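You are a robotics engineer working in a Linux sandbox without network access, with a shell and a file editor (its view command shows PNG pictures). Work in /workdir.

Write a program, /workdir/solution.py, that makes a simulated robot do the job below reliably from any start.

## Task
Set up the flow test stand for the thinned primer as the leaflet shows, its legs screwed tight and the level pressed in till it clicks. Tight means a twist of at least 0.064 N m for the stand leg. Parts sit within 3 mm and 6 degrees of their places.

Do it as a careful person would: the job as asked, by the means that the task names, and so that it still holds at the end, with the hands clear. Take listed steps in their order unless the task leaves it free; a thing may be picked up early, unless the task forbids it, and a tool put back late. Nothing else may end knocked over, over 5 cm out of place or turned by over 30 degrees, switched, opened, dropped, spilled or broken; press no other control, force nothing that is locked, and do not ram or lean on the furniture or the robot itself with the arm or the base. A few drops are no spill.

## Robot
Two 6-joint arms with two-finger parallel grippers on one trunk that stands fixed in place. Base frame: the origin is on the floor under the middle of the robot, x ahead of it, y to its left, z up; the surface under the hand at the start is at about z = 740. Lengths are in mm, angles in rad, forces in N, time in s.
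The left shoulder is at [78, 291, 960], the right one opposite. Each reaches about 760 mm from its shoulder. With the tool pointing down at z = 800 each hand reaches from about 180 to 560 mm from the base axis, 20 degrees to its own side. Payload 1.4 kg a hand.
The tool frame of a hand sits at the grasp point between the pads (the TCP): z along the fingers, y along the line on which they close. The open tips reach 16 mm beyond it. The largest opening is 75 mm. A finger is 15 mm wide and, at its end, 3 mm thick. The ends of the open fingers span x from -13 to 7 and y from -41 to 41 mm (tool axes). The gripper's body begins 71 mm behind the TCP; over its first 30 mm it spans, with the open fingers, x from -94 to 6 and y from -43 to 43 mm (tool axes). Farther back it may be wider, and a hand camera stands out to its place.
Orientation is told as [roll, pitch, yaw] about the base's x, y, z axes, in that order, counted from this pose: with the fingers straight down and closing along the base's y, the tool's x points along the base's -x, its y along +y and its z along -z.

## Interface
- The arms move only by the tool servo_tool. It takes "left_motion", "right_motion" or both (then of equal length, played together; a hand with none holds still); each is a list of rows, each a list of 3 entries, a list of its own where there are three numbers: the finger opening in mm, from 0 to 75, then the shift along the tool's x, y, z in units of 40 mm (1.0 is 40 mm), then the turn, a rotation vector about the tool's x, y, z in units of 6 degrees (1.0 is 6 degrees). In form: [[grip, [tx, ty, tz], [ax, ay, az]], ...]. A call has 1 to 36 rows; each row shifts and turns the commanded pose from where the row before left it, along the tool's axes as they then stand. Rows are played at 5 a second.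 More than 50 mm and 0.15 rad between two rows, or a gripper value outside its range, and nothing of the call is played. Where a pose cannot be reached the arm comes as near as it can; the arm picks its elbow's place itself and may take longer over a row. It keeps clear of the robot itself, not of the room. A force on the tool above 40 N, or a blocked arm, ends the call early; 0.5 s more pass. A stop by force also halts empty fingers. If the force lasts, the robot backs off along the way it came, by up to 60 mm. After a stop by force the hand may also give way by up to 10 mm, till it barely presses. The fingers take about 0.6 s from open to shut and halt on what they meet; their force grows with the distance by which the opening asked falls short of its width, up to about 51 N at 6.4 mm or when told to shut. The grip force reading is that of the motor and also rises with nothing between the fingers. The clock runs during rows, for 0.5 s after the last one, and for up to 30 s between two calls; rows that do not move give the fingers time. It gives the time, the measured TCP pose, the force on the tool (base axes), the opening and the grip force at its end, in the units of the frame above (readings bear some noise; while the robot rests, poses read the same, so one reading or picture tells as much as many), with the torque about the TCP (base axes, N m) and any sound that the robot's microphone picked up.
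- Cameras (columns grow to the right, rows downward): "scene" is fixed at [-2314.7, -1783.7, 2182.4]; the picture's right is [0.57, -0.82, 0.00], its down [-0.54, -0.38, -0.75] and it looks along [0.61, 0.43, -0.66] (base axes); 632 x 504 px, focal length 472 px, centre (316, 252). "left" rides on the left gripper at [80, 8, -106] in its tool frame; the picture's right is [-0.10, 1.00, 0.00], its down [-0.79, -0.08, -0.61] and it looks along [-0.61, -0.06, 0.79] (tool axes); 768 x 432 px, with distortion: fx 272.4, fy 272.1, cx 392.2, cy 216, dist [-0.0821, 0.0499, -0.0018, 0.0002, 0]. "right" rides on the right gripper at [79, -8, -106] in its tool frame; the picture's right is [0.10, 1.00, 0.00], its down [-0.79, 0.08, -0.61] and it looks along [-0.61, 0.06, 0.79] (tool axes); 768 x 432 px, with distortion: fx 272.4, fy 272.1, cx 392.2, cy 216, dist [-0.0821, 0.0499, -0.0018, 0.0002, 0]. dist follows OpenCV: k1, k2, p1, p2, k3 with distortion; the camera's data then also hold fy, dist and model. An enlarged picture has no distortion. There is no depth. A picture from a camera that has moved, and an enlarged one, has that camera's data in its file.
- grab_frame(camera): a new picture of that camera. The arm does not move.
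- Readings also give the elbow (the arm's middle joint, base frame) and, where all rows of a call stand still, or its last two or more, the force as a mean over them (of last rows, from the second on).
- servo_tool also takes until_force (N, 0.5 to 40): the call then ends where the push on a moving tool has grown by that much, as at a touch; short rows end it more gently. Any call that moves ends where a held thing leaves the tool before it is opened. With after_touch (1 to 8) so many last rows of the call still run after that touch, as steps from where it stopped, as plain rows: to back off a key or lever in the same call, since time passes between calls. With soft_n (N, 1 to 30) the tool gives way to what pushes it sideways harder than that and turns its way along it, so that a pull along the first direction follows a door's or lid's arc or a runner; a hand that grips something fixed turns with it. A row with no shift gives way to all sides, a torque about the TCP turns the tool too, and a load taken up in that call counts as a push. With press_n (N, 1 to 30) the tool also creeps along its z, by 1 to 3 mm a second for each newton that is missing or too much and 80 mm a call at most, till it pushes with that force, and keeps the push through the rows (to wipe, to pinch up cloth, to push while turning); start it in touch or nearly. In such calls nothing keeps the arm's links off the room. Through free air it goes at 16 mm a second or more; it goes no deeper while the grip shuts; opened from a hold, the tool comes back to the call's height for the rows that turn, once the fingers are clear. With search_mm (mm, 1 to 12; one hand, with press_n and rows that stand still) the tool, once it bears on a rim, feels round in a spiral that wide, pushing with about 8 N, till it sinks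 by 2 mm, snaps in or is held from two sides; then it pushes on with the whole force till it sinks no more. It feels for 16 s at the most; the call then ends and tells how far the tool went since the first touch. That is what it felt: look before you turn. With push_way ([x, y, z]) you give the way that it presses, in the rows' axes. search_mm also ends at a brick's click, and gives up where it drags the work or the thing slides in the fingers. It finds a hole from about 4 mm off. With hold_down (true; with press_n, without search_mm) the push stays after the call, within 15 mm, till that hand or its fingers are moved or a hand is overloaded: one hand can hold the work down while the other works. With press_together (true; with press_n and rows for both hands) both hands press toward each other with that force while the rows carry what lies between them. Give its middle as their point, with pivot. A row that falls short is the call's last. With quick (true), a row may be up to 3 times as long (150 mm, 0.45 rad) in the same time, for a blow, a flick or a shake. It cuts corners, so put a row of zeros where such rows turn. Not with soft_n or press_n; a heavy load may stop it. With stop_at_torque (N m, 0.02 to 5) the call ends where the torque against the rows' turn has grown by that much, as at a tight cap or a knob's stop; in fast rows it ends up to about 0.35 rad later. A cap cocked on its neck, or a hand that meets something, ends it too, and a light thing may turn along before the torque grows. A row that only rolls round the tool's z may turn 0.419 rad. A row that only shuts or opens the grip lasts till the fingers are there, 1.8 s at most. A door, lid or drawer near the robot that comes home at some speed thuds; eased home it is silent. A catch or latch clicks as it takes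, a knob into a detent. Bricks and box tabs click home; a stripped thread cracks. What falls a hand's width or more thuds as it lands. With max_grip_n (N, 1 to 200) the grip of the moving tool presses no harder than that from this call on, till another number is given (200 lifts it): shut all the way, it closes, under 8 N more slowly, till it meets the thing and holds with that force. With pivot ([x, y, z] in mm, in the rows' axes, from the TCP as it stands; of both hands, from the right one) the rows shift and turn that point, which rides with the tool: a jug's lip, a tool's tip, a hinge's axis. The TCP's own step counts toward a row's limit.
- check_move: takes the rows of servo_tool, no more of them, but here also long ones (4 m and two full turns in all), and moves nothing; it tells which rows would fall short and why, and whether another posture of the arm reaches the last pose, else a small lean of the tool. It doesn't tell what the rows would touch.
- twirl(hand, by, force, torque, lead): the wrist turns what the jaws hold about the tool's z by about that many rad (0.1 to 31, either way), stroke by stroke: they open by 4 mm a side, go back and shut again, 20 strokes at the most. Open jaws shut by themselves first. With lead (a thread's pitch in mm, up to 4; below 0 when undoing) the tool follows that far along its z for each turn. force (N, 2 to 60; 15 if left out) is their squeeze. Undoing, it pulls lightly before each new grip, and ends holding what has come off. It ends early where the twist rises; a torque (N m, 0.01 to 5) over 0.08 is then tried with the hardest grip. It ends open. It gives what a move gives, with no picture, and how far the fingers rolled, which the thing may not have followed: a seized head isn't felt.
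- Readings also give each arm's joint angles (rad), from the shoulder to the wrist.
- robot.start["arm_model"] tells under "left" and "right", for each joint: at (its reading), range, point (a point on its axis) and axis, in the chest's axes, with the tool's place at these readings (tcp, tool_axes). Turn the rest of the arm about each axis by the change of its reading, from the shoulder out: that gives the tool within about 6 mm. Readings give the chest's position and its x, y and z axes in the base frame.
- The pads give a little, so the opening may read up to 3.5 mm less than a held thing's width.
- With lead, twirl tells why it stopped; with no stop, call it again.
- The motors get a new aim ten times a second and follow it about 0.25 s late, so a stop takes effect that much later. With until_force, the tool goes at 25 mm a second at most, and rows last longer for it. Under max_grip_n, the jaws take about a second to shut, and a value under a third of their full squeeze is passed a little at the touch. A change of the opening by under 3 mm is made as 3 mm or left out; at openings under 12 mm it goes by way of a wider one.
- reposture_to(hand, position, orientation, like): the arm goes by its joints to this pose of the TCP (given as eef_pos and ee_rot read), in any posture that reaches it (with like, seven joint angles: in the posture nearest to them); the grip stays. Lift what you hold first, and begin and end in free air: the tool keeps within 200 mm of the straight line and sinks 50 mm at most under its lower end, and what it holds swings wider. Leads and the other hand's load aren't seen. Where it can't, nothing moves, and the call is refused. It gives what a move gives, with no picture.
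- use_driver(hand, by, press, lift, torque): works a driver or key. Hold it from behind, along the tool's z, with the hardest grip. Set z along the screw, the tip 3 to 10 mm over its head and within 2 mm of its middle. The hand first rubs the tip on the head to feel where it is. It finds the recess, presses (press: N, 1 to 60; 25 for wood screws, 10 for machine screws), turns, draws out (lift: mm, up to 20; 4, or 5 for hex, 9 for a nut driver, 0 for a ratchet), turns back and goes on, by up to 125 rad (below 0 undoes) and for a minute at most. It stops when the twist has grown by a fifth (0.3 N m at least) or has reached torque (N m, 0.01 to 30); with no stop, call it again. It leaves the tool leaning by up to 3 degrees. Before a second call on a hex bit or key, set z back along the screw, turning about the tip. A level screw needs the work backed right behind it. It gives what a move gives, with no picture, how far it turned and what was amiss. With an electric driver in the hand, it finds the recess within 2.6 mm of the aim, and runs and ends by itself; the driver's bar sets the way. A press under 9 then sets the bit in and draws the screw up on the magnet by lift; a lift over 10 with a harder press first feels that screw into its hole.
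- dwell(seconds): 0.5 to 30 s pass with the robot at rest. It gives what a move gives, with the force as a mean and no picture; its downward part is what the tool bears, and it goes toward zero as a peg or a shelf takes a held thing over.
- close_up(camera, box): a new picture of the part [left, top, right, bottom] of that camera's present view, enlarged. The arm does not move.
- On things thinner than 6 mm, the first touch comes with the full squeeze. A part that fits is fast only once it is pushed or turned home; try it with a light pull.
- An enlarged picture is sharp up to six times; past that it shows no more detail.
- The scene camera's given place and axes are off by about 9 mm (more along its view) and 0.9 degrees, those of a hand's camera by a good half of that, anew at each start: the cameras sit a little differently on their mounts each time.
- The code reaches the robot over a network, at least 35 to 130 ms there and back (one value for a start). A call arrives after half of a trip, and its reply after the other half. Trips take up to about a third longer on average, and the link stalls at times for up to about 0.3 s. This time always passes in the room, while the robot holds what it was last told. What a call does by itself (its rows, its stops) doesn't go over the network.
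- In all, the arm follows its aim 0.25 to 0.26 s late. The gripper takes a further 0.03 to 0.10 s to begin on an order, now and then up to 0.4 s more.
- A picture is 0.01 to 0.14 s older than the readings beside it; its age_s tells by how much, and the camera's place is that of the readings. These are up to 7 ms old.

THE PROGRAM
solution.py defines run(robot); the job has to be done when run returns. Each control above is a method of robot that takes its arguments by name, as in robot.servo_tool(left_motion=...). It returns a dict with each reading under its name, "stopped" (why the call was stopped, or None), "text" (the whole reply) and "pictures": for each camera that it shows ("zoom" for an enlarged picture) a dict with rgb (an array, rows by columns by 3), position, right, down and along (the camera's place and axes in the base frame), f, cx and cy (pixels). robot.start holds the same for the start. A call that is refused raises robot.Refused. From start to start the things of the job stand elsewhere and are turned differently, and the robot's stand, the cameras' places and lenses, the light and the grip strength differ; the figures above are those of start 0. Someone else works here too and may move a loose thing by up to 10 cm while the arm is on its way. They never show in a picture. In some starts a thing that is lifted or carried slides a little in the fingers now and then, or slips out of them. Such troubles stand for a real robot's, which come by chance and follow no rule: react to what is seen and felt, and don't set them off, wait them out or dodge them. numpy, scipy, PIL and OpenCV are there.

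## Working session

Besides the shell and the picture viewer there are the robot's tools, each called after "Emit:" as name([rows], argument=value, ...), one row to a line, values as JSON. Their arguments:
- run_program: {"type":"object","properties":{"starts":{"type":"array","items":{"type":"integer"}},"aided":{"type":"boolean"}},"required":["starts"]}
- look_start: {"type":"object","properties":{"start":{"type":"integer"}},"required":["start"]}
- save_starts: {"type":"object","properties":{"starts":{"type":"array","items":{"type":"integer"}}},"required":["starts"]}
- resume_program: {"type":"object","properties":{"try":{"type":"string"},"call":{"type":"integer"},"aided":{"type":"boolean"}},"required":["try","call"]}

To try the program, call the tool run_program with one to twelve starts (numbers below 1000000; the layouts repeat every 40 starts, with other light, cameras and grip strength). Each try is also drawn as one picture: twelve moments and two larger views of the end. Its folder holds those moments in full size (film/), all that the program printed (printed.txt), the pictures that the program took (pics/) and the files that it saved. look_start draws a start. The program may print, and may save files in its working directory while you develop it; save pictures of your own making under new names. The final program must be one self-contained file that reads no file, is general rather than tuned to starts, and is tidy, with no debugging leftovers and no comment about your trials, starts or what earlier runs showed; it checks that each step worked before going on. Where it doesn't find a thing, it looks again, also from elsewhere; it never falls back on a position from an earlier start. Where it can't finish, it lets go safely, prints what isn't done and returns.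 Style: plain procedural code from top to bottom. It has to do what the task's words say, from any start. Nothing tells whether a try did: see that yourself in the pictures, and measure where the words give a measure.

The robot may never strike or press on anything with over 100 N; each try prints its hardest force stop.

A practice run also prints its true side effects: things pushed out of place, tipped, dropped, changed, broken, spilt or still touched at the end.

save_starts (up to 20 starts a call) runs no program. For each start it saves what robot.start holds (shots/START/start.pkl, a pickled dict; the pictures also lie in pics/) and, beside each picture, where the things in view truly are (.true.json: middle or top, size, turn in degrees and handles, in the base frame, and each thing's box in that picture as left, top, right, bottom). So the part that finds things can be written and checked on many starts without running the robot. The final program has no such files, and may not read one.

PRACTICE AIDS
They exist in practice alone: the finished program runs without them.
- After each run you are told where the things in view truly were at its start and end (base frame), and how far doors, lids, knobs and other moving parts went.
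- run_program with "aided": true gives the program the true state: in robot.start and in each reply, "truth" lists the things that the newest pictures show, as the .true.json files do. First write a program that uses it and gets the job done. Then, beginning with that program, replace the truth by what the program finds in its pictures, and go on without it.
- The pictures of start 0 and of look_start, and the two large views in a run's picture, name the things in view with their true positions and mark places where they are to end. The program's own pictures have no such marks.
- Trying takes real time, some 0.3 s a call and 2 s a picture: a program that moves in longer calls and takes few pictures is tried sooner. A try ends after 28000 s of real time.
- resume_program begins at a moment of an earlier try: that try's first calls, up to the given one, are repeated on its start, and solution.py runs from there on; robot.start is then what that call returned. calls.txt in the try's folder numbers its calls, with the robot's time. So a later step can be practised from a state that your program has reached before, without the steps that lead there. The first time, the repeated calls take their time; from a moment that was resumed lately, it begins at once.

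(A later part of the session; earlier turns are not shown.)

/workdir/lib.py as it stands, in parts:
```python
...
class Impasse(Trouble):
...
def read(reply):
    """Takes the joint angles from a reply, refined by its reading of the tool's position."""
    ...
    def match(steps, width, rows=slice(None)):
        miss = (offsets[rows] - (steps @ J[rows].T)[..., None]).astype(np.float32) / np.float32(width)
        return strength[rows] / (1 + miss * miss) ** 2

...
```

View /workdir/runs/069_start39/film.png

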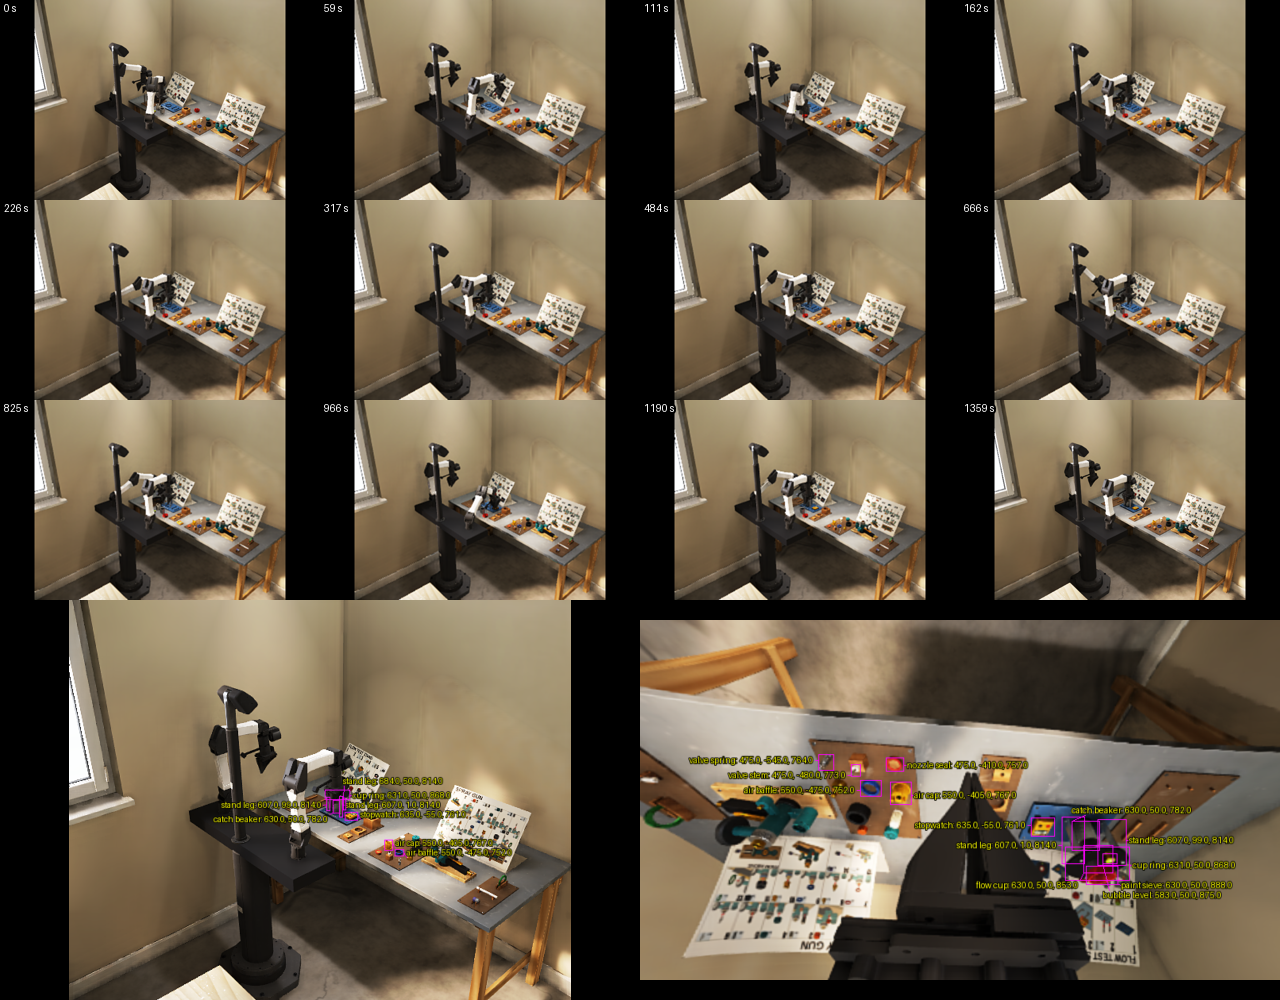

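```bash
cd /workdir; python3 - <<'E'
import glob,re
rows=[]
for f in sorted(glob.glob('runs/06[0-9]_start*/log.txt')):
    L=open(f).read().splitlines()
    out=[]
    last=None
    for i,l in enumerate(L):
        s=l.strip()
        if s.startswith('touch'): out.append('|'+' '.join(s.split()[1:4])); last=None
        if s.startswith('bear '):
            m=re.match(r'bear (\S+) .*F \[(.*?)\]',s); last=(m.group(1),m.group(2).split()[-1])
        if s.startswith('SOUND') and 'snap' in s: out.append('snap after %s'%(last,)+(' BLK' if 'stopped' in s else ''))
        if 'TROUBLE in bear_down' in s or 'TROUBLE in press' in s: out.append('T:'+s[10:22]+str(last))
    print(f.split('/')[1],' '.join(out))
E
```

```text
060_start60 
060_start62 
060_start63 
060_start66 
060_start69 
061_start41 |left p25 h-29 snap after ('9', '9.3')
061_start42 
061_start43 |left p14 h-59 snap after ('17', '17.1')
061_start46 |left p10 h-29 snap after ('21', '22.3')
061_start47 |right p25 h29 snap after ('9', '9.7')
061_start49 
062_start50 |left p10 h-29 snap after ('13', '12.7')
062_start51 |left p10 h-29 snap after ('13', '15.1')
062_start52 |right p25 h29 snap after ('17', '17.7')
062_start53 |left p20 h-29 snap after ('9', '7.9')
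062_start54 |left p14 h-29 snap after ('9', '7.6')
062_start55 |right p25 h40 snap after ('25', '25.7') BLK T: bear_down t('25', '25.7')
062_start56 |left p20 h-20 snap after ('9', '9.2')
062_start57 |right p35 h29 snap after ('25', '24.8') BLK T: bear_down t('25', '24.8')
062_start58 |left p10 h-20 snap after ('9', '11.9')
062_start59 |left p29 h-29 snap after ('17', '18.8')
063_start56 
063_start59 
063_start60 
063_start62 
063_start63 
063_start66 
064_start100 |left p20 h-29 snap after ('13', '12.8')
064_start101 |left p9 h-40 snap after ('25', '25.4')
064_start102 |left p14 h-59 snap after ('13', '12.3')
064_start103 |left p35 h-29 snap after ('25', '24.3') BLK T: bear_down t('25', '24.3')
064_start104 |left p10 h-20 snap after ('9', '7.9')
064_start105 |right p35 h29 snap after ('13', '12.5')
064_start106 |right p25 h40 snap after ('13', '13.9')
064_start107 |right p19 h40 snap after ('13', '13.5')
064_start108 |left p14 h-40 snap after ('13', '14.7')
064_start109 
065_start109 |left p25 h-20 snap after ('9', '9.1')
065_start80 |left p14 h-40 snap after ('17', '18.')
065_start81 |left p20 h-29 snap after ('17', '17.9')
065_start82 |right p35 h29 snap after ('13', '14.4')
065_start83 |left p14 h-29 snap after ('21', '21.8')
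065_start84 |left p35 h-29 snap after ('17', '18.2')
065_start85 |left p10 h-29 snap after ('17', '18.')
065_start86 |left p10 h-29 snap after ('21', '21.4')
065_start87 |right p25 h40 snap after ('13', '13.5')
065_start88 |left p14 h-29 snap after ('17', '18.')
066_start89 |left p10 h-20 snap after ('17', '16.3')
066_start90 |left p10 h-29 snap after ('21', '22.6')
066_start91 |left p10 h-29 snap after ('21', '22.')
066_start92 |right p25 h29 snap after ('17', '19.1')
066_start93 |left p20 h-29 snap after ('9', '7.7')
066_start94 |left p14 h-50 snap after ('9', '9.1')
066_start95 |right p25 h40 snap after ('13', '13.9')
066_start96 |left p20 h-20 snap after ('9', '9.1')
066_start97 |left p35 h-29 snap after ('17', '18.3')
066_start98 |left p10 h-20 snap after ('13', '12.6')
066_start99 |left p29 h-29 snap after ('9', '9.5')
068_start39 
069_start119 |left p35 h-29 snap after ('25', '25.4') BLK T: bear_down t('25', '25.4')
069_start159 |left p35 h-29 snap after ('13', '14.4')
069_start39 |left p35 h-29 snap after ('25', '25.7') BLK T: bear_down t('25', '25.7')
```

```bash
cd /workdir; cat src/30_arms.py src/40_driving.py; grep -n "blocked" -B1 -A1 runs/069_start39/log.txt | cut -c1-900
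```

```text
# ---------------------------------------------------------------- the arms, as read and as they truly stand

SHOULDERS = {"left": np.array([60.0, 300, 960]), "right": np.array([60.0, -300, 960])}
FLANGE = shift(166.3, 0, -44) @ spin(1, np.pi / 2)
JOINT_LOW = np.array([-2.5, -1.535, 0.035, -1.535, -1.535, -2.059])
JOINT_HIGH = np.array([2.5, 2.059, 3.054, 1.535, 1.535, 2.059])
JOINT_AXES = (2, 1, 1, 1, 2, 0)
FRICTION = np.array([0.004, 0.013, 0.011, 0.008, 0.007, 0.005])
BACKLASH = np.array([0.003, 0.0007, 0.0004, 0.0003, 0.0018, 0.0007])
STIFFNESS = np.array([80e3, 80e3, 80e3, 10e3, 10e3, 10e3])
FINGERTIP = shift(4, 0, 15.4)
TOOL_DOWN = np.diag([-1.0, 1, -1, 1])

# What may be wrong in one arm's readings: joint zeros, sag, play, its base and its hand.
ARM_ERRORS = np.r_[[0.04] * 6, [0.01] * 6, [0.0012] * 6, [1.0] * 3, [0.7] * 3, [0.004] * 3]
ERRORS = np.r_[300, 300, 6, 0.002, 0.002, 0.5, ARM_ERRORS, ARM_ERRORS]

STATE = {}
ARMS = {}
THINGS = {}


def hand_pose(x, y, z, pitch, yaw):
    """A tool frame with the fingers leaning forward by pitch, toward the heading yaw."""
    return shift(x, y, z) @ spin(2, yaw) @ spin(1, -pitch) @ TOOL_DOWN


def links(hand, q):
    """The frames of the six joints and of the tool, in the robot's base frame."""
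    q = np.asarray(q)
    offsets = (SHOULDERS[hand], (20, 0, 0), (264, 0, 0), (245, 0, 60), (74, 0, 0), (0, 0, 0))
    frames, T = [], np.eye(4)
    for j, (offset, axis) in enumerate(zip(offsets, JOINT_AXES)):
        T = T @ shift(*offset) @ spin(axis, q[..., j] - (np.pi / 2 if j == 1 else 0))
        frames.append(T)
    return frames + [T @ FLANGE]


def jacobian(frames):
    """How the tool shifts and turns with each joint."""
    axes = np.array([F[:3, axis] for F, axis in zip(frames, JOINT_AXES)])
    return np.c_[np.cross(axes, frames[6][:3, 3] - np.array([F[:3, 3] for F in frames[:6]])), axes].T


def joints(hand, T):
    """The joint angles for tool frames in the base frame, and their room to the nearest limit."""
    T = T @ inv(FLANGE)
    wrist = T[..., :3, 3] - SHOULDERS[hand]
    swing = np.arctan2(wrist[..., 1], wrist[..., 0])
    M = spin(2, -swing) @ T
    dip = np.arctan2(-M[..., 2, 0], M[..., 0, 0])
    dip = (dip + np.pi / 2) % (2 * np.pi) - np.pi / 2
    out = np.hypot(wrist[..., 0], wrist[..., 1]) - 20 - 74 * np.cos(dip)
    down = -wrist[..., 2] - 74 * np.sin(dip)
    upper, fore, crank = 264, np.hypot(245, 60), np.arctan2(60, 245)
    stretch = (out ** 2 + down ** 2 - upper ** 2 - fore ** 2) / (2 * upper * fore)
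    bend = np.arccos(np.clip(stretch, -1, 1))
    lift = np.arctan2(down, out) - np.arctan2(fore * np.sin(bend), upper + fore * np.cos(bend))
    q = np.stack([swing, lift + np.pi / 2, bend + crank, dip - lift - bend - crank,
                  np.arcsin(np.clip(M[..., 1, 0], -1, 1)), np.arctan2(-M[..., 1, 2], M[..., 1, 1])], -1)
    room = np.minimum(q - JOINT_LOW, JOINT_HIGH - q).min(-1)
    return q, np.minimum(room, 2 * (0.97 - stretch))


def arm_errors(hand):
    return slice(6, 33) if hand == "left" else slice(33, 60)


def levers(hand, q):
    """How much the arm's weight loads each joint."""
    frames = links(hand, q)
    mass = frames[6][..., :3, :] @ np.array([-44, 0, -110, 1])
    return np.stack([np.cross(mass - T[..., :3, 3], -Z / 400)[..., None, :] @ T[..., :3, axis, None]
                     for T, axis in zip(frames, JOINT_AXES)], -1)[..., 0, 0, :]


def mounts(hand):
    """Where the arm's base stands in the bench frame, and the hand on its flange."""
    errors = STATE["errors"]
    own = errors[arm_errors(hand)]
    return STATE["base"] @ shift(*own[18:21]), motion(own[21:27])


def misread(hand, q, push):
    own = STATE["errors"][arm_errors(hand)]
    return own[:6] + own[6:12] * levers(hand, q) + (own[12:18] - BACKLASH) * push


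def true_links(hand, q, push=0.0):
    """The frames of the joints and the tool in the bench frame, for joint angles as read."""
    base, mount = mounts(hand)
    frames = [base @ T for T in links(hand, q + misread(hand, q, push))]
    return frames[:6] + [frames[6] @ mount]


def true_joints(hand, T):
    """The joint angles, as they will be read, that bring the tool to frames in the bench frame."""
    base, mount = mounts(hand)
    q, room = joints(hand, inv(base) @ T @ inv(mount))
    q = q - misread(hand, q, 0.0)
    return q, np.minimum(room, np.minimum(q - JOINT_LOW, JOINT_HIGH - q).min(-1))


def pushing(hand):
    """Which way each motor leans against its joint's friction."""
    return np.clip((ARMS[hand]["aim"] - ARMS[hand]["q"]) / FRICTION, -1, 1)


def tool(hand):
    """Where the tool is now: by the corrected readings and the last look from near this posture."""
    arm = ARMS[hand]
    T = true_links(hand, arm["q"], pushing(hand))[6]
    q, miss = arm["miss"]
    return motion(miss * np.exp(-4 * np.sum((arm["q"] - q) ** 2)), T[:3, 3]) @ T


def sensitivity(hand, q, push):
    """The tool's frame, and how it moves with each of the errors."""
    frames = true_links(hand, q, push)
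    T, by_joint = frames[6], jacobian(frames)
    J = np.zeros((6, len(ERRORS)))
    J[:, :6] = np.eye(6)
    J[:3, 3:6] = np.cross(np.eye(3), T[:3, 3]).T
    J[:, arm_errors(hand)] = np.c_[by_joint, by_joint * levers(hand, q), by_joint * push,
                                   np.r_[STATE["base"][:3, :3], np.zeros((3, 3))], np.kron(np.eye(2), T[:3, :3])]
    return T, J


def calibrate():
    """Fits the robot's place and the errors of its readings to all sightings of the hands."""
    for _ in range(2):
        known = np.diag(ERRORS ** -2.0)
        pull = -known @ STATE["errors"]
        for hand, q, push, seen, doubt in STATE["sightings"]:
            T, J = sensitivity(hand, q, push)
            miss, weight = step_between(T, seen), inv(doubt + spread(0.4, 0.003))
            weight /= 1 + (miss @ weight @ miss / 40 if len(STATE["sightings"]) > 8 else 0)
            known += J.T @ weight @ J
            pull += J.T @ weight @ miss
        STATE["doubt"] = inv(known)
        step = STATE["doubt"] @ pull
        STATE["errors"] += step
        STATE["base"] = motion(step[:6]) @ STATE["base"]


def tool_doubt(hand):
    """The covariance of the tool's pose as the corrected readings give it."""
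    J = sensitivity(hand, ARMS[hand]["q"], pushing(hand))[1]
    return J @ STATE["doubt"] @ J.T + spread(0.8, 0.005)


def gripper(T, gap):
    """The hand with its fingers that far open, as things."""
    return [dict(solids=PALM + CAMERA, T=T)] + [
        dict(solids=FINGER, T=T @ np.diag([1, side, 1, 1]) @ shift(0, gap / 2, 0)) for side in (1, -1)]


def forearm(hand):
    """An arm's links and its hand, as things."""
    frames = true_links(hand, ARMS[hand]["q"])
    return [dict(solids=[block(-45, 310, -42, 42, -42, 42, False)], T=frames[1]),
            dict(solids=[block(-45, 285, -40, 40, -42, 98, False)], T=frames[2]),
            dict(solids=[block(-40, 110, -38, 38, -40, 105, False)], T=frames[3])
            ] + gripper(frames[6], ARMS[hand]["gap"])


def other(hand):
    return HANDS[1 - HANDS.index(hand)]


# ---------------------------------------------------------------- driving the arms

WEIGHTS = np.array([1, 1, 0.45, 40, 40, 40])


class Trouble(Exception):
    """A step did not go as it should."""


class Impasse(Trouble):
    """A step cannot even be begun."""


def read(reply):
    """Takes the joint angles from a reply, refined by its reading of the tool's position."""
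    STATE["reply"] = reply
    for hand, side in zip(HANDS, (1, -1)):
        q = np.delete(reply[hand + "_joint angles"], 2) - [0, 0, 0, 0, np.pi / 2, 0]
        q *= [-side, 1, 1, 1, side, -side]
        frames = links(hand, q)
        J = jacobian(frames)[:3]
        q += J.T @ np.linalg.solve(J @ J.T + 6e4 * np.eye(3), reply[hand + "_eef_pos"] - frames[6][:3, 3])
        ARMS[hand].update(q=q, gap=reply[hand + "_finger_gap"])


def wake(robot):
    STATE.clear()
    THINGS.clear()
    STATE.update(robot=robot, errors=np.zeros(len(ERRORS)), doubt=np.diag(ERRORS ** 2), sightings=[],
                 base=shift(0, 0, -740), heard="", fast=set(), lost={}, whim=0.0, errand=[], shunned=[])
    STATE["first survey"] = [], []
    for hand in HANDS:
        ARMS[hand] = dict(grip=75.0, miss=(np.zeros(6), np.zeros(6)), holds=None)
    read(robot.start)
    for arm in ARMS.values():
        arm["aim"] = arm["q"].copy()


def strides(hand, path):
    """How far the tool shifts and turns from each set of joint angles to the next."""
    T = links(hand, path)[6]
    turns = Rotation.from_matrix(T[1:, :3, :3] @ np.swapaxes(T[:-1, :3, :3], 1, 2))
    return norm(np.diff(T[:, :3, 3], axis=0), axis=1), turns.magnitude()


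def paced(hand, path, speed):
    """Joint angles along a path from where the arm stands, one set for each row, easing in and out."""
    path = np.vstack([ARMS[hand]["q"], path])
    fine = np.vstack([np.linspace(a, b, 12, endpoint=False) for a, b in zip(path, path[1:])] + [path[-1]])
    way, turn = strides(hand, fine)
    effort = np.max([way, 270 * turn, 200 * np.abs(np.diff(fine, axis=0)).max(1)], 0)
    spent = np.r_[0, np.cumsum(effort + 1e-9)]
    n = int(spent[-1] / speed) + (4 if spent[-1] > speed / 2 else 1)
    stride = np.minimum(np.minimum(np.arange(n) + 1, n - np.arange(n)), 3)
    marks = np.cumsum(stride) / stride.sum() * spent[-1]
    return np.array([np.interp(marks, spent, column) for column in fine.T]).T


def lose(hand):
    """Reckons that the held part has fallen straight down."""
    name, grasp = ARMS[hand]["holds"]
    poses = shift(0, 0, -np.arange(0, 400, 2.0)) @ tool(hand) @ grasp
    THINGS[name]["T"] = poses[np.argmax(clearance(poses, THINGS[name]["skin"], scenery(name), 5) < 1)]
    ARMS[hand]["holds"] = None


def filled_in(hand, aims):
    """The aims, with more of them in between wherever a row would be too long."""
    path = np.vstack([ARMS[hand]["aim"], aims])
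    way, turn = strides(hand, path)
    extra = np.maximum(way / 47, turn / 0.145).astype(int)
    return np.vstack([np.linspace(a, b, 2 + n)[1:] for a, b, n in zip(path, path[1:], extra)])


def play(hand, aims, **options):
    """Plays a list of aims (joint angles) for a hand, in the steps of 0.1 mm and 0.01 degrees that the robot takes."""
    arm, aims = ARMS[hand], filled_in(hand, aims)
    for first in range(0, len(aims), 36):
        rows, command = [], links(hand, arm["aim"])[6]
        for T in links(hand, aims[first:first + 36])[6]:
            step = inv(command) @ T
            way, turn = step[:3, 3].round(1), Rotation.from_matrix(step[:3, :3]).as_rotvec(degrees=True).round(2)
            rows.append([arm["grip"], (way / 40).tolist(), (turn / 6).tolist()])
            command = command @ motion(np.r_[way, np.radians(turn)])
        try:
            reply = STATE["robot"].servo_tool(**{hand + "_motion": rows}, **options)
        except STATE["robot"].Refused as reason:
            raise Trouble(f"a move of the {hand} arm was refused: {reason}") from reason
        read(reply)
        arm["aim"] = joints(hand, command)[0]
        STATE["heard"] += reply["text"].partition("heard:")[2].partition("\n")[0]
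        if reply["stopped"]:
            arm["aim"] = arm["q"].copy()
            if arm["holds"] and "left the tool" in reply["stopped"]:
                play(hand, [arm["aim"]] * 10, max_grip_n=THINGS[arm["holds"][0]]["force"])
                if arm["gap"] < 0.8:
                    lose(hand)
            raise Trouble(f"the {hand} arm was stopped: {reply['stopped']}")


def set_grip(hand, gap, force=None):
    ARMS[hand]["grip"] = float(np.clip(gap, 0, 75))
    play(hand, [ARMS[hand]["aim"]] * 2, **({"max_grip_n": force} if force else {}))


def follow(hand, path, speed, free=True):
    """Moves through joint angles; each motor is aimed ahead by as much as friction and backlash hold it back."""
    arm = ARMS[hand]
    rows = np.vstack([arm["q"], paced(hand, path, speed)])
    lean, aims = arm["aim"] - arm["q"], []
    for i in range(1, len(rows)):
        ahead = rows[min(i + 2, len(rows) - 1)] - rows[max(i - 3, 0)]
        way = np.sign(ahead) * (np.abs(ahead) > 0.001)
        drag = FRICTION * np.minimum(0.4 + np.abs(ahead) / FRICTION / 2, 1)
        lean = np.where(way * lean < drag * way ** 2, way * drag, lean)
        aims.append(rows[i] + lean + BACKLASH * (np.clip(lean / FRICTION, -1, 1) - pushing(hand)))
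    play(hand, aims + aims[-1:])
    if free:
        lean = arm["aim"] - arm["q"]
        lean += 0.2 * (np.abs(ahead) > 0.01) * (way * FRICTION - lean)
        arm["aim"] = arm["q"] + np.clip(lean, -1.6 * FRICTION, 1.6 * FRICTION)


def line(hand, *goals):
    """The joint angles that take the tool straight from pose to pose."""
    poses = [tool(hand)]
    for goal in goals:
        start = poses[-1]
        step = step_between(start, goal)
        shares = np.linspace(0, 1, 2 + int(norm(step[:3]) / 10 + norm(step[3:]) / 0.1))[1:]
        poses += [motion(share * step, start[:3, 3]) @ start for share in shares]
    q, room = true_joints(hand, np.array(poses))
    if room[1:].min() < min(room[0], 0) - 0.02:
        raise Trouble(f"the {hand} arm does not reach that far")
    return q[1:] + ARMS[hand]["q"] - q[0]


def nudge(hand, goal, point, free=True):
    """One move toward a pose, minding most a point that rides on the tool."""
    here = tool(hand) @ point
    miss = WEIGHTS * step_between(here, goal @ point)
    if norm(miss) > 5:
        return follow(hand, line(hand, goal), 8.0, free)
    J = WEIGHTS[:, None] * jacobian(true_links(hand, ARMS[hand]["q"])[:6] + [here])
    follow(hand, [ARMS[hand]["q"] + np.linalg.solve(J.T @ J + 2500 * np.eye(6), J.T @ miss)], 8.0, free)


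def glide(hand, goal, within=1.5, point=np.eye(4), rounds=8):
    """Brings the tool straight to a pose in free air."""
    for _ in range(rounds):
        if norm(WEIGHTS * step_between(tool(hand) @ point, goal @ point)) < within:
            break
        nudge(hand, goal, point)
124-   SOUND snap stops so far: 1 stopped in row 4 (left hand): the arm snap c746
125:  TROUBLE in bear_down the left arm was stopped: stopped in row 4 (left hand): the arm was blocked (hand on something outside); the commanded pose is now the measured one c746 t1197 
126-  inspect ring [0.59 0.54] (1.6 -0.4 121.2 t0 h0) moved [ 1.6 -0.4 -0.8 -0. 0. 0.4] pic 41
```

```bash
cd /workdir; for r in 062_start55 062_start57 064_start103 064_start101 066_start90 065_start84; do echo "## $r"; grep -E "touch|bear |SOUND snap" runs/$r/log.txt | cut -c1-170; done; cat t_press.py; grep -n "LEVEL\b\|SOCKET" src/20_drawings.py
```

```text
## 062_start55
  touch right p25 h40 [-47.21 0.89 147.16] F [-0.2 -0.5 3. ] M [-0.03 0. -0.02] lean [ 4. 22. 17. -7. -5. 1.] gap 0.0 43N c533 t917
  bear 5 [-48.51 1.22 145.78] F [-0.6 0.6 5.3] M [-0.05 -0.01 -0.04] lean [ 1. 43. 27. 33. -2. -0.] gap 0.0 43N c534 t919
  bear 9 [-51.58 0.44 142.03] F [-0.8 -0.1 8. ] M [-0.03 0.02 0.02] lean [-0. 67. 36. 51. -7. -0.] gap 0.0 43N c535 t920
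  bear 13 [-54.23 0.99 139.81] F [-1.5 0. 11.8] M [-0.01 0.01 0. ] lean [-2. 90. 59. 68. -7. -0.] gap 0.0 44N c536 t922
  bear 17 [-54.95 -0.18 137.79] F [-1.9 0.9 17.3] M [-0.04 -0.01 -0.02] lean [ 1. 115. 73. 91. -12. -3.] gap 0.0 44N c537 t923
  bear 21 [-57.3 -0.29 135.08] F [-0.9 -0.5 21.5] M [-0.03 0.02 0.04] lean [ -1. 142. 81. 115. -14. -1.] gap 0.0 43N c538 t924
  bear 25 [-57.62 -1.7 131.51] F [-1.9 -0.6 25.7] M [ 0. 0. -0.03] lean [ 2. 159. 104. 131. -17. -1.] gap 0.0 44N c539 t926
   SOUND snap stops so far: 1 stopped in row 4 (right hand): the arm snap c540
## 062_start57
  touch right p35 h29 [-46.24 0.35 147.37] F [0.5 0.8 4.7] M [-0.04 0. 0. ] lean [ 6. 16. 21. 1. -3. 7.] gap 0.0 29N c630 t1107
  bear 5 [-45.97 -1.18 146.09] F [-1.1 -1.3 6.1] M [0.02 0. 0.03] lean [ 2. 45. 28. 32. 5. 1.] gap 0.0 29N c631 t1109
  bear 9 [-49.42 -0.45 142.77] F [-3. -1.5 8.4] M [ 0.02 -0.02 0.01] lean [-2. 67. 46. 42. 5. 0.] gap 0.0 29N c632 t1110
  bear 13 [-50.75 0.33 141.42] F [-1.8 -1.2 13.8] M [ 0.03 0.02 -0.02] lean [-3. 95. 62. 68. 9. 1.] gap 0.0 29N c633 t1112
  bear 17 [-51.36 -0.38 139.75] F [-2.9 -1.6 17.2] M [ 0.02 -0.02 -0.01] lean [ -1. 122. 74. 90. 6. 0.] gap 0.0 29N c634 t1113
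  bear 21 [-52.27 -0.05 138.16] F [-5. -3.4 21.9] M [0.02 0.01 0. ] lean [ -2. 146. 94. 107. 8. -1.] gap 0.0 29N c635 t1115
  bear 25 [-54.57 -1.9 131.45] F [-3.6 -2.5 24.8] M [-0.01 -0.03 0.01] lean [ -0. 163. 110. 119. 5. -1.] gap 0.0 29N c636 t1116
   SOUND snap stops so far: 1 stopped in row 4 (right hand): the arm snap c637
## 064_start103
  touch left p35 h-29 [-47.29 -1.48 147.55] F [-0.5 1.5 5. ] M [0.01 0.04 0. ] lean [ 3. 23. 20. -9. 1. 2.] gap 0.0 40N c623 t1057
  bear 5 [-47.86 -2.34 146.68] F [-0.9 0.8 5.9] M [ 0.01 0.01 -0.04] lean [ 3. 46. 25. 36. -3. -1.] gap 0.0 40N c624 t1059
  bear 9 [-50.68 -1.95 143.1 ] F [-1.7 0.9 10.4] M [ 0. 0.03 -0.02] lean [ 2. 72. 34. 53. 1. -1.] gap 0.0 40N c625 t1060
  bear 13 [-51.26 -1.61 141.15] F [-2.9 1. 12.3] M [0.03 0. 0. ] lean [ 1. 97. 55. 75. -3. -1.] gap 0.0 40N c626 t1061
  bear 17 [-51.54 -0.21 139.45] F [-2.9 1.4 17.1] M [ 0.04 -0.01 0.02] lean [ -0. 123. 71. 91. -2. -1.] gap 0.0 40N c627 t1063
  bear 21 [-52.74 -0.78 137.7 ] F [-5.7 2. 22.3] M [ 0.01 -0.04 0.06] lean [ 2. 141. 101. 99. -6. -1.] gap 0.0 40N c628 t1064
  bear 25 [-55.41 1.86 129.2 ] F [-4.5 2.9 24.3] M [ 0.02 -0.06 0.01] lean [ 1. 158. 110. 116. -7. -1.] gap 0.0 40N c629 t1066
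   SOUND snap stops so far: 1 stopped in row 4 (left hand): the arm snap c630
## 064_start101
  touch left p9 h-40 [-47.43 -0.91 147.12] F [ 0.4 -0.3 2.6] M [ 0. 0.03 -0.02] lean [ 5. 19. 16. -7. 8. -4.] gap 0.0 42N c635 t1222
  bear 5 [-49.1 -0.51 145.22] F [ 0.5 -0.1 6. ] M [0.03 0.05 0.01] lean [ 2. 37. 23. 12. 12. 4.] gap 0.0 42N c636 t1223
  bear 9 [-49.58 1.05 143.53] F [-0.8 -0.6 8.5] M [0.04 0.01 0. ] lean [-1. 60. 35. 18. 17. 4.] gap 0.0 42N c637 t1225
  bear 13 [-49.83 1.09 142.24] F [ 0. -1.2 12.7] M [ 0.05 0.06 -0.02] lean [ 0. 79. 53. 19. 19. 4.] gap 0.0 42N c638 t1226
  bear 17 [-51.23 0.9 139.71] F [ 0.7 -1.9 18.2] M [ 0.02 0.01 -0.02] lean [ 1. 101. 59. 26. 23. 10.] gap 0.0 42N c639 t1228
  bear 21 [-52.75 1.12 137.59] F [-0.6 -1.7 22. ] M [ 0.02 -0.02 -0.02] lean [ 2. 121. 74. 24. 27. 6.] gap 0.0 42N c640 t1229
  bear 25 [-53.25 1.42 135.69] F [ 0.9 -1.7 25.4] M [-0.01 -0.01 -0.02] lean [ 1. 143. 86. 25. 30. 9.] gap 0.0 42N c641 t1230
   SOUND snap snap c642
  bear 29 [-53.77 1.54 130.99] F [ 0.5 -1.6 28.7] M [ 0. -0.03 0.01] lean [ 2. 155. 101. 25. 28. 12.] gap 0.0 43N c642 t1232
  bear 24 [-52.35 1.54 134.53] F [-0.2 -1. 25.2] M [ 0.01 -0.02 0.03] lean [ 0. 148. 87. 12. 25. 9.] gap 0.0 42N c643 t1233
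  bear 20 [-51.94 0.16 137.07] F [ 0.1 -1. 20.9] M [-0.02 -0.02 0.06] lean [ 2. 119. 83. 13. 20. 8.] gap 0.0 42N c644 t1235
  bear 16 [-51.22 0.25 138.26] F [ 0.5 -0.6 18.6] M [0.03 0. 0.02] lean [ 0. 99. 65. 16. 17. 7.] gap 0.0 43N c645 t1236
  bear 12 [-52.56 -1.01 139.31] F [-0.4 -1. 13.7] M [0. 0.01 0.01] lean [ 3. 78. 51. 14. 13. 4.] gap 0.0 42N c646 t1237
  bear 8 [-52.84 -1.38 140.13] F [-0.4 -0.6 9.7] M [-0.02 -0.03 0.03] lean [ 2. 57. 37. 11. 11. 3.] gap 0.0 42N c647 t1239
  bear 4 [-51.82 -1.6 141.51] F [ 1.3 -0.4 6.9] M [0. 0.01 0.03] lean [ 0. 35. 28. 4. 5. 1.] gap 0.0 43N c648 t1240
  bear 0 [-48.46 -1.62 146.45] F [0.2 0.1 1.4] M [ 0.03 -0.02 0. ] lean [-1. 9. 6. 1. -5. 0.] gap 0.0 42N c649 t1242
## 066_start90
  touch left p10 h-29 [-47.22 -0.23 148.23] F [ 1.8 -0.1 5.7] M [0.08 0.04 0.01] lean [-3. 24. 13. -8. -1. 4.] gap 0.0 39N c551 t977
  bear 5 [-49.11 0.12 146.2 ] F [ 0.3 -1.8 5.2] M [0. 0.01 0. ] lean [-1. 36. 23. 4. 10. 0.] gap 0.0 40N c552 t978
  bear 9 [-50.71 0.84 143.98] F [ 1.2 -1.7 10.5] M [0.04 0.01 0. ] lean [-0. 56. 34. 7. 15. 2.] gap 0.0 39N c553 t979
  bear 13 [-51.63 -0.06 142.86] F [-0.8 -0.3 13.1] M [-0.01 0.01 0.02] lean [ 2. 78. 48. 7. 16. 6.] gap 0.0 40N c554 t981
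  bear 17 [-52.21 0.17 141.44] F [ 0.4 -0.3 17.3] M [ 0.01 -0.03 -0.02] lean [ 1. 98. 59. 8. 22. 7.] gap 0.0 39N c555 t982
  bear 21 [-52.65 -0.73 140.21] F [ 1. -0.1 22.6] M [ 0.02 -0.04 0.02] lean [ 2. 122. 67. 14. 22. 6.] gap 0.0 39N c556 t983
   SOUND snap snap c557
  bear 25 [-54.17 0.06 137.25] F [-1. -0.9 25.9] M [-0.04 -0.05 0.01] lean [ 2. 136. 81. 13. 22. 10.] gap 0.0 39N c557 t985
  bear 20 [-52.42 -0.44 139.48] F [ 0.4 -0.8 22.1] M [-0.02 -0.03 -0.01] lean [ 1. 111. 85. -6. 21. 7.] gap 0.0 39N c558 t986
  bear 16 [-51.06 1.31 140.45] F [ 0.6 -0.8 18.3] M [ 0.01 -0.02 0.01] lean [-3. 91. 68. -3. 19. 4.] gap 0.0 39N c559 t988
  bear 12 [-52.03 -0.47 141.01] F [ 0.2 0.1 13.9] M [ 0.03 -0.04 0.01] lean [ 2. 71. 54. -4. 14. 4.] gap 0.0 40N c560 t989
  bear 8 [-51.06 0.76 141.95] F [-0.8 -0.4 9.9] M [ 0. -0.04 0.02] lean [-1. 55. 37. -0. 11. 3.] gap 0.0 40N c561 t990
  bear 4 [-51.5 -0.5 142.87] F [-0.2 -0.1 7.5] M [ 0.01 -0.05 -0.01] lean [ 1. 35. 24. -0. 5. 3.] gap 0.0 40N c562 t992
  bear 0 [-50.36 -0.79 144.8 ] F [0.4 0.6 2.3] M [ 0.01 0.05 -0.05] lean [ 0. 3. 4. -1. 0. -0.] gap 0.0 40N c563 t993
## 065_start84
  touch left p35 h-29 [-47.18 -1.77 147.54] F [-1. 0.7 4.3] M [-0.02 0.03 -0.05] lean [-0. 23. 5. 16. 0. 1.] gap 0.0 45N c677 t1141
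  bear 5 [-47.89 -2.07 146.16] F [-1.7 0.8 7.9] M [-0.01 0.02 0. ] lean [ 1. 47. 22. 38. -0. 0.] gap 0.0 45N c678 t1143
  bear 9 [-50.66 -2.43 143.36] F [-2. 1.2 8.7] M [ 0.04 0. -0.02] lean [ 2. 74. 31. 58. -1. 0.] gap 0.0 45N c679 t1144
  bear 13 [-50.89 -1.8 141.66] F [-2.3 1.7 14.1] M [ 0.05 -0.03 0.02] lean [ 1. 96. 57. 73. -0. 0.] gap 0.0 45N c680 t1146
  bear 17 [-51.69 -1. 138.85] F [-4.7 1.4 18.2] M [ 0.03 0.01 -0.01] lean [ 0. 125. 61. 102. -2. 0.] gap 0.0 46N c681 t1147
   SOUND snap snap c682
  bear 21 [-52.81 -1.37 136.76] F [-3.2 3. 22.7] M [ 0.06 0.01 -0.03] lean [ 1. 149. 82. 117. -2. 1.] gap 0.0 45N c682 t1148
  bear 16 [-52.29 -1.76 138.08] F [-3.2 2. 18.7] M [ 0.05 0.03 -0.01] lean [ 1. 119. 68. 91. -3. 0.] gap 0.0 46N c683 t1150
  bear 12 [-52.03 -1.74 139.27] F [-3.4 2.1 15. ] M [ 0.03 0.02 -0.02] lean [ 1. 92. 56. 66. -2. 0.] gap 0.0 45N c684 t1151
  bear 8 [-50.57 -0.35 140.54] F [-1.3 1.1 11.1] M [0. 0.01 0.02] lean [-1. 67. 40. 50. -3. 0.] gap 0.0 46N c685 t1152
  bear 4 [-50.3 -0.59 142.17] F [-0.9 0.4 8.4] M [0.03 0.05 0.01] lean [-1. 42. 26. 28. 1. 0.] gap 0.0 45N c686 t1154
  bear 0 [-46.35 -0.65 146.94] F [-0.8 0.1 1.8] M [0.01 0.02 0.03] lean [-0. 7. 0. 12. -9. 0.] gap 0.0 45N c687 t1155

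def lean_for(hand, force, share):
    arm = ARMS[hand]
    frames = links(hand, arm["q"])
    tip = frames[6] @ FINGERTIP
    way = (tip - frames[3])[:3, 3]
    way = np.r_[share * way[:2] / norm(way[:2]), -1]
    lean = force * way @ jacobian(frames[:6] + [tip])[:3] / STIFFNESS
    return lean + np.clip(lean, -FRICTION, FRICTION), way
def run(robot):
    resume(robot, "045_start23/cp_541.pkl")
    for hand, share, mode in (("left", 0.3, "press"), ("left", 0.3, "jump"), ("left", 0.3, "press0")):
        park(*HANDS)
        merit, hand, pose = fingertip_pose(hand, (*SOCKET, 147))
        set_grip(hand, 0)
        travel(hand, shift(0, 0, 35) @ pose)
        inspect("level", hand, spread(1.5, 0.03), False)
        touch_down(hand, pose)
        arm = ARMS[hand]
        note("share", share, mode)
        try:
            for force in range(5, 22 if mode != "press0" else 6, 4):
                aim = arm["q"] + lean_for(hand, force, share)[0]
                play(hand, np.linspace(arm["aim"], aim, 5)[1:])
                err = step_between(links(hand, arm["q"])[6], links(hand, arm["aim"])[6])
                note("bear", force, (tool(hand) @ FINGERTIP)[:3, 3], feel(hand), "err", norm(err[:3]), norm(err[3:]))
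            if mode == "jump":
                aim = arm["q"] + lean_for(hand, 40, share)[0]
                play(hand, [aim], quick=True)
                note("jumped", (tool(hand) @ FINGERTIP)[:3, 3], feel(hand))
            else:
                for k in range(2):
                    way = links(hand, arm["aim"])[6][:3, :3].T @ lean_for(hand, 1, share)[1]
                    play(hand, [arm["aim"]] * 20, press_n=30, push_way=(way / norm(way)).tolist())
                    note("pressed", (tool(hand) @ FINGERTIP)[:3, 3], feel(hand))
                    note(STATE["reply"]["text"][:1500])
                    show([snap(hand, box_around(hand, shape("level"), 25))], "pressed")
                    play(hand, [arm["aim"]] * 3)
                    note("after", (tool(hand) @ FINGERTIP)[:3, 3], feel(hand))
            for force in range(force - 5, -1, -4):
                play(hand, np.linspace(arm["aim"], arm["q"] + lean_for(hand, force, share)[0], 5)[1:])
                note("ease", force, (tool(hand) @ FINGERTIP)[:3, 3], feel(hand))
        except Trouble as why:
            note("stopped", force, why, (tool(hand) @ FINGERTIP)[:3, 3], feel(hand))
            note(STATE["reply"]["text"][:1500])
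        rise(hand, 55)
7:SOCKET = (-48.0, 0.0)
55:LEVEL = [turned([(0, 0), (3.85, 0), (3.85, 8.5), (11, 8.5), (11, 19.9), (10.4, 20.6), (9, 21), (4, 21),
58:         turned([(10.8, 8), (10.8, 10.7), (4.5, 10.7), (0, 10.7)], *SOCKET)]
```

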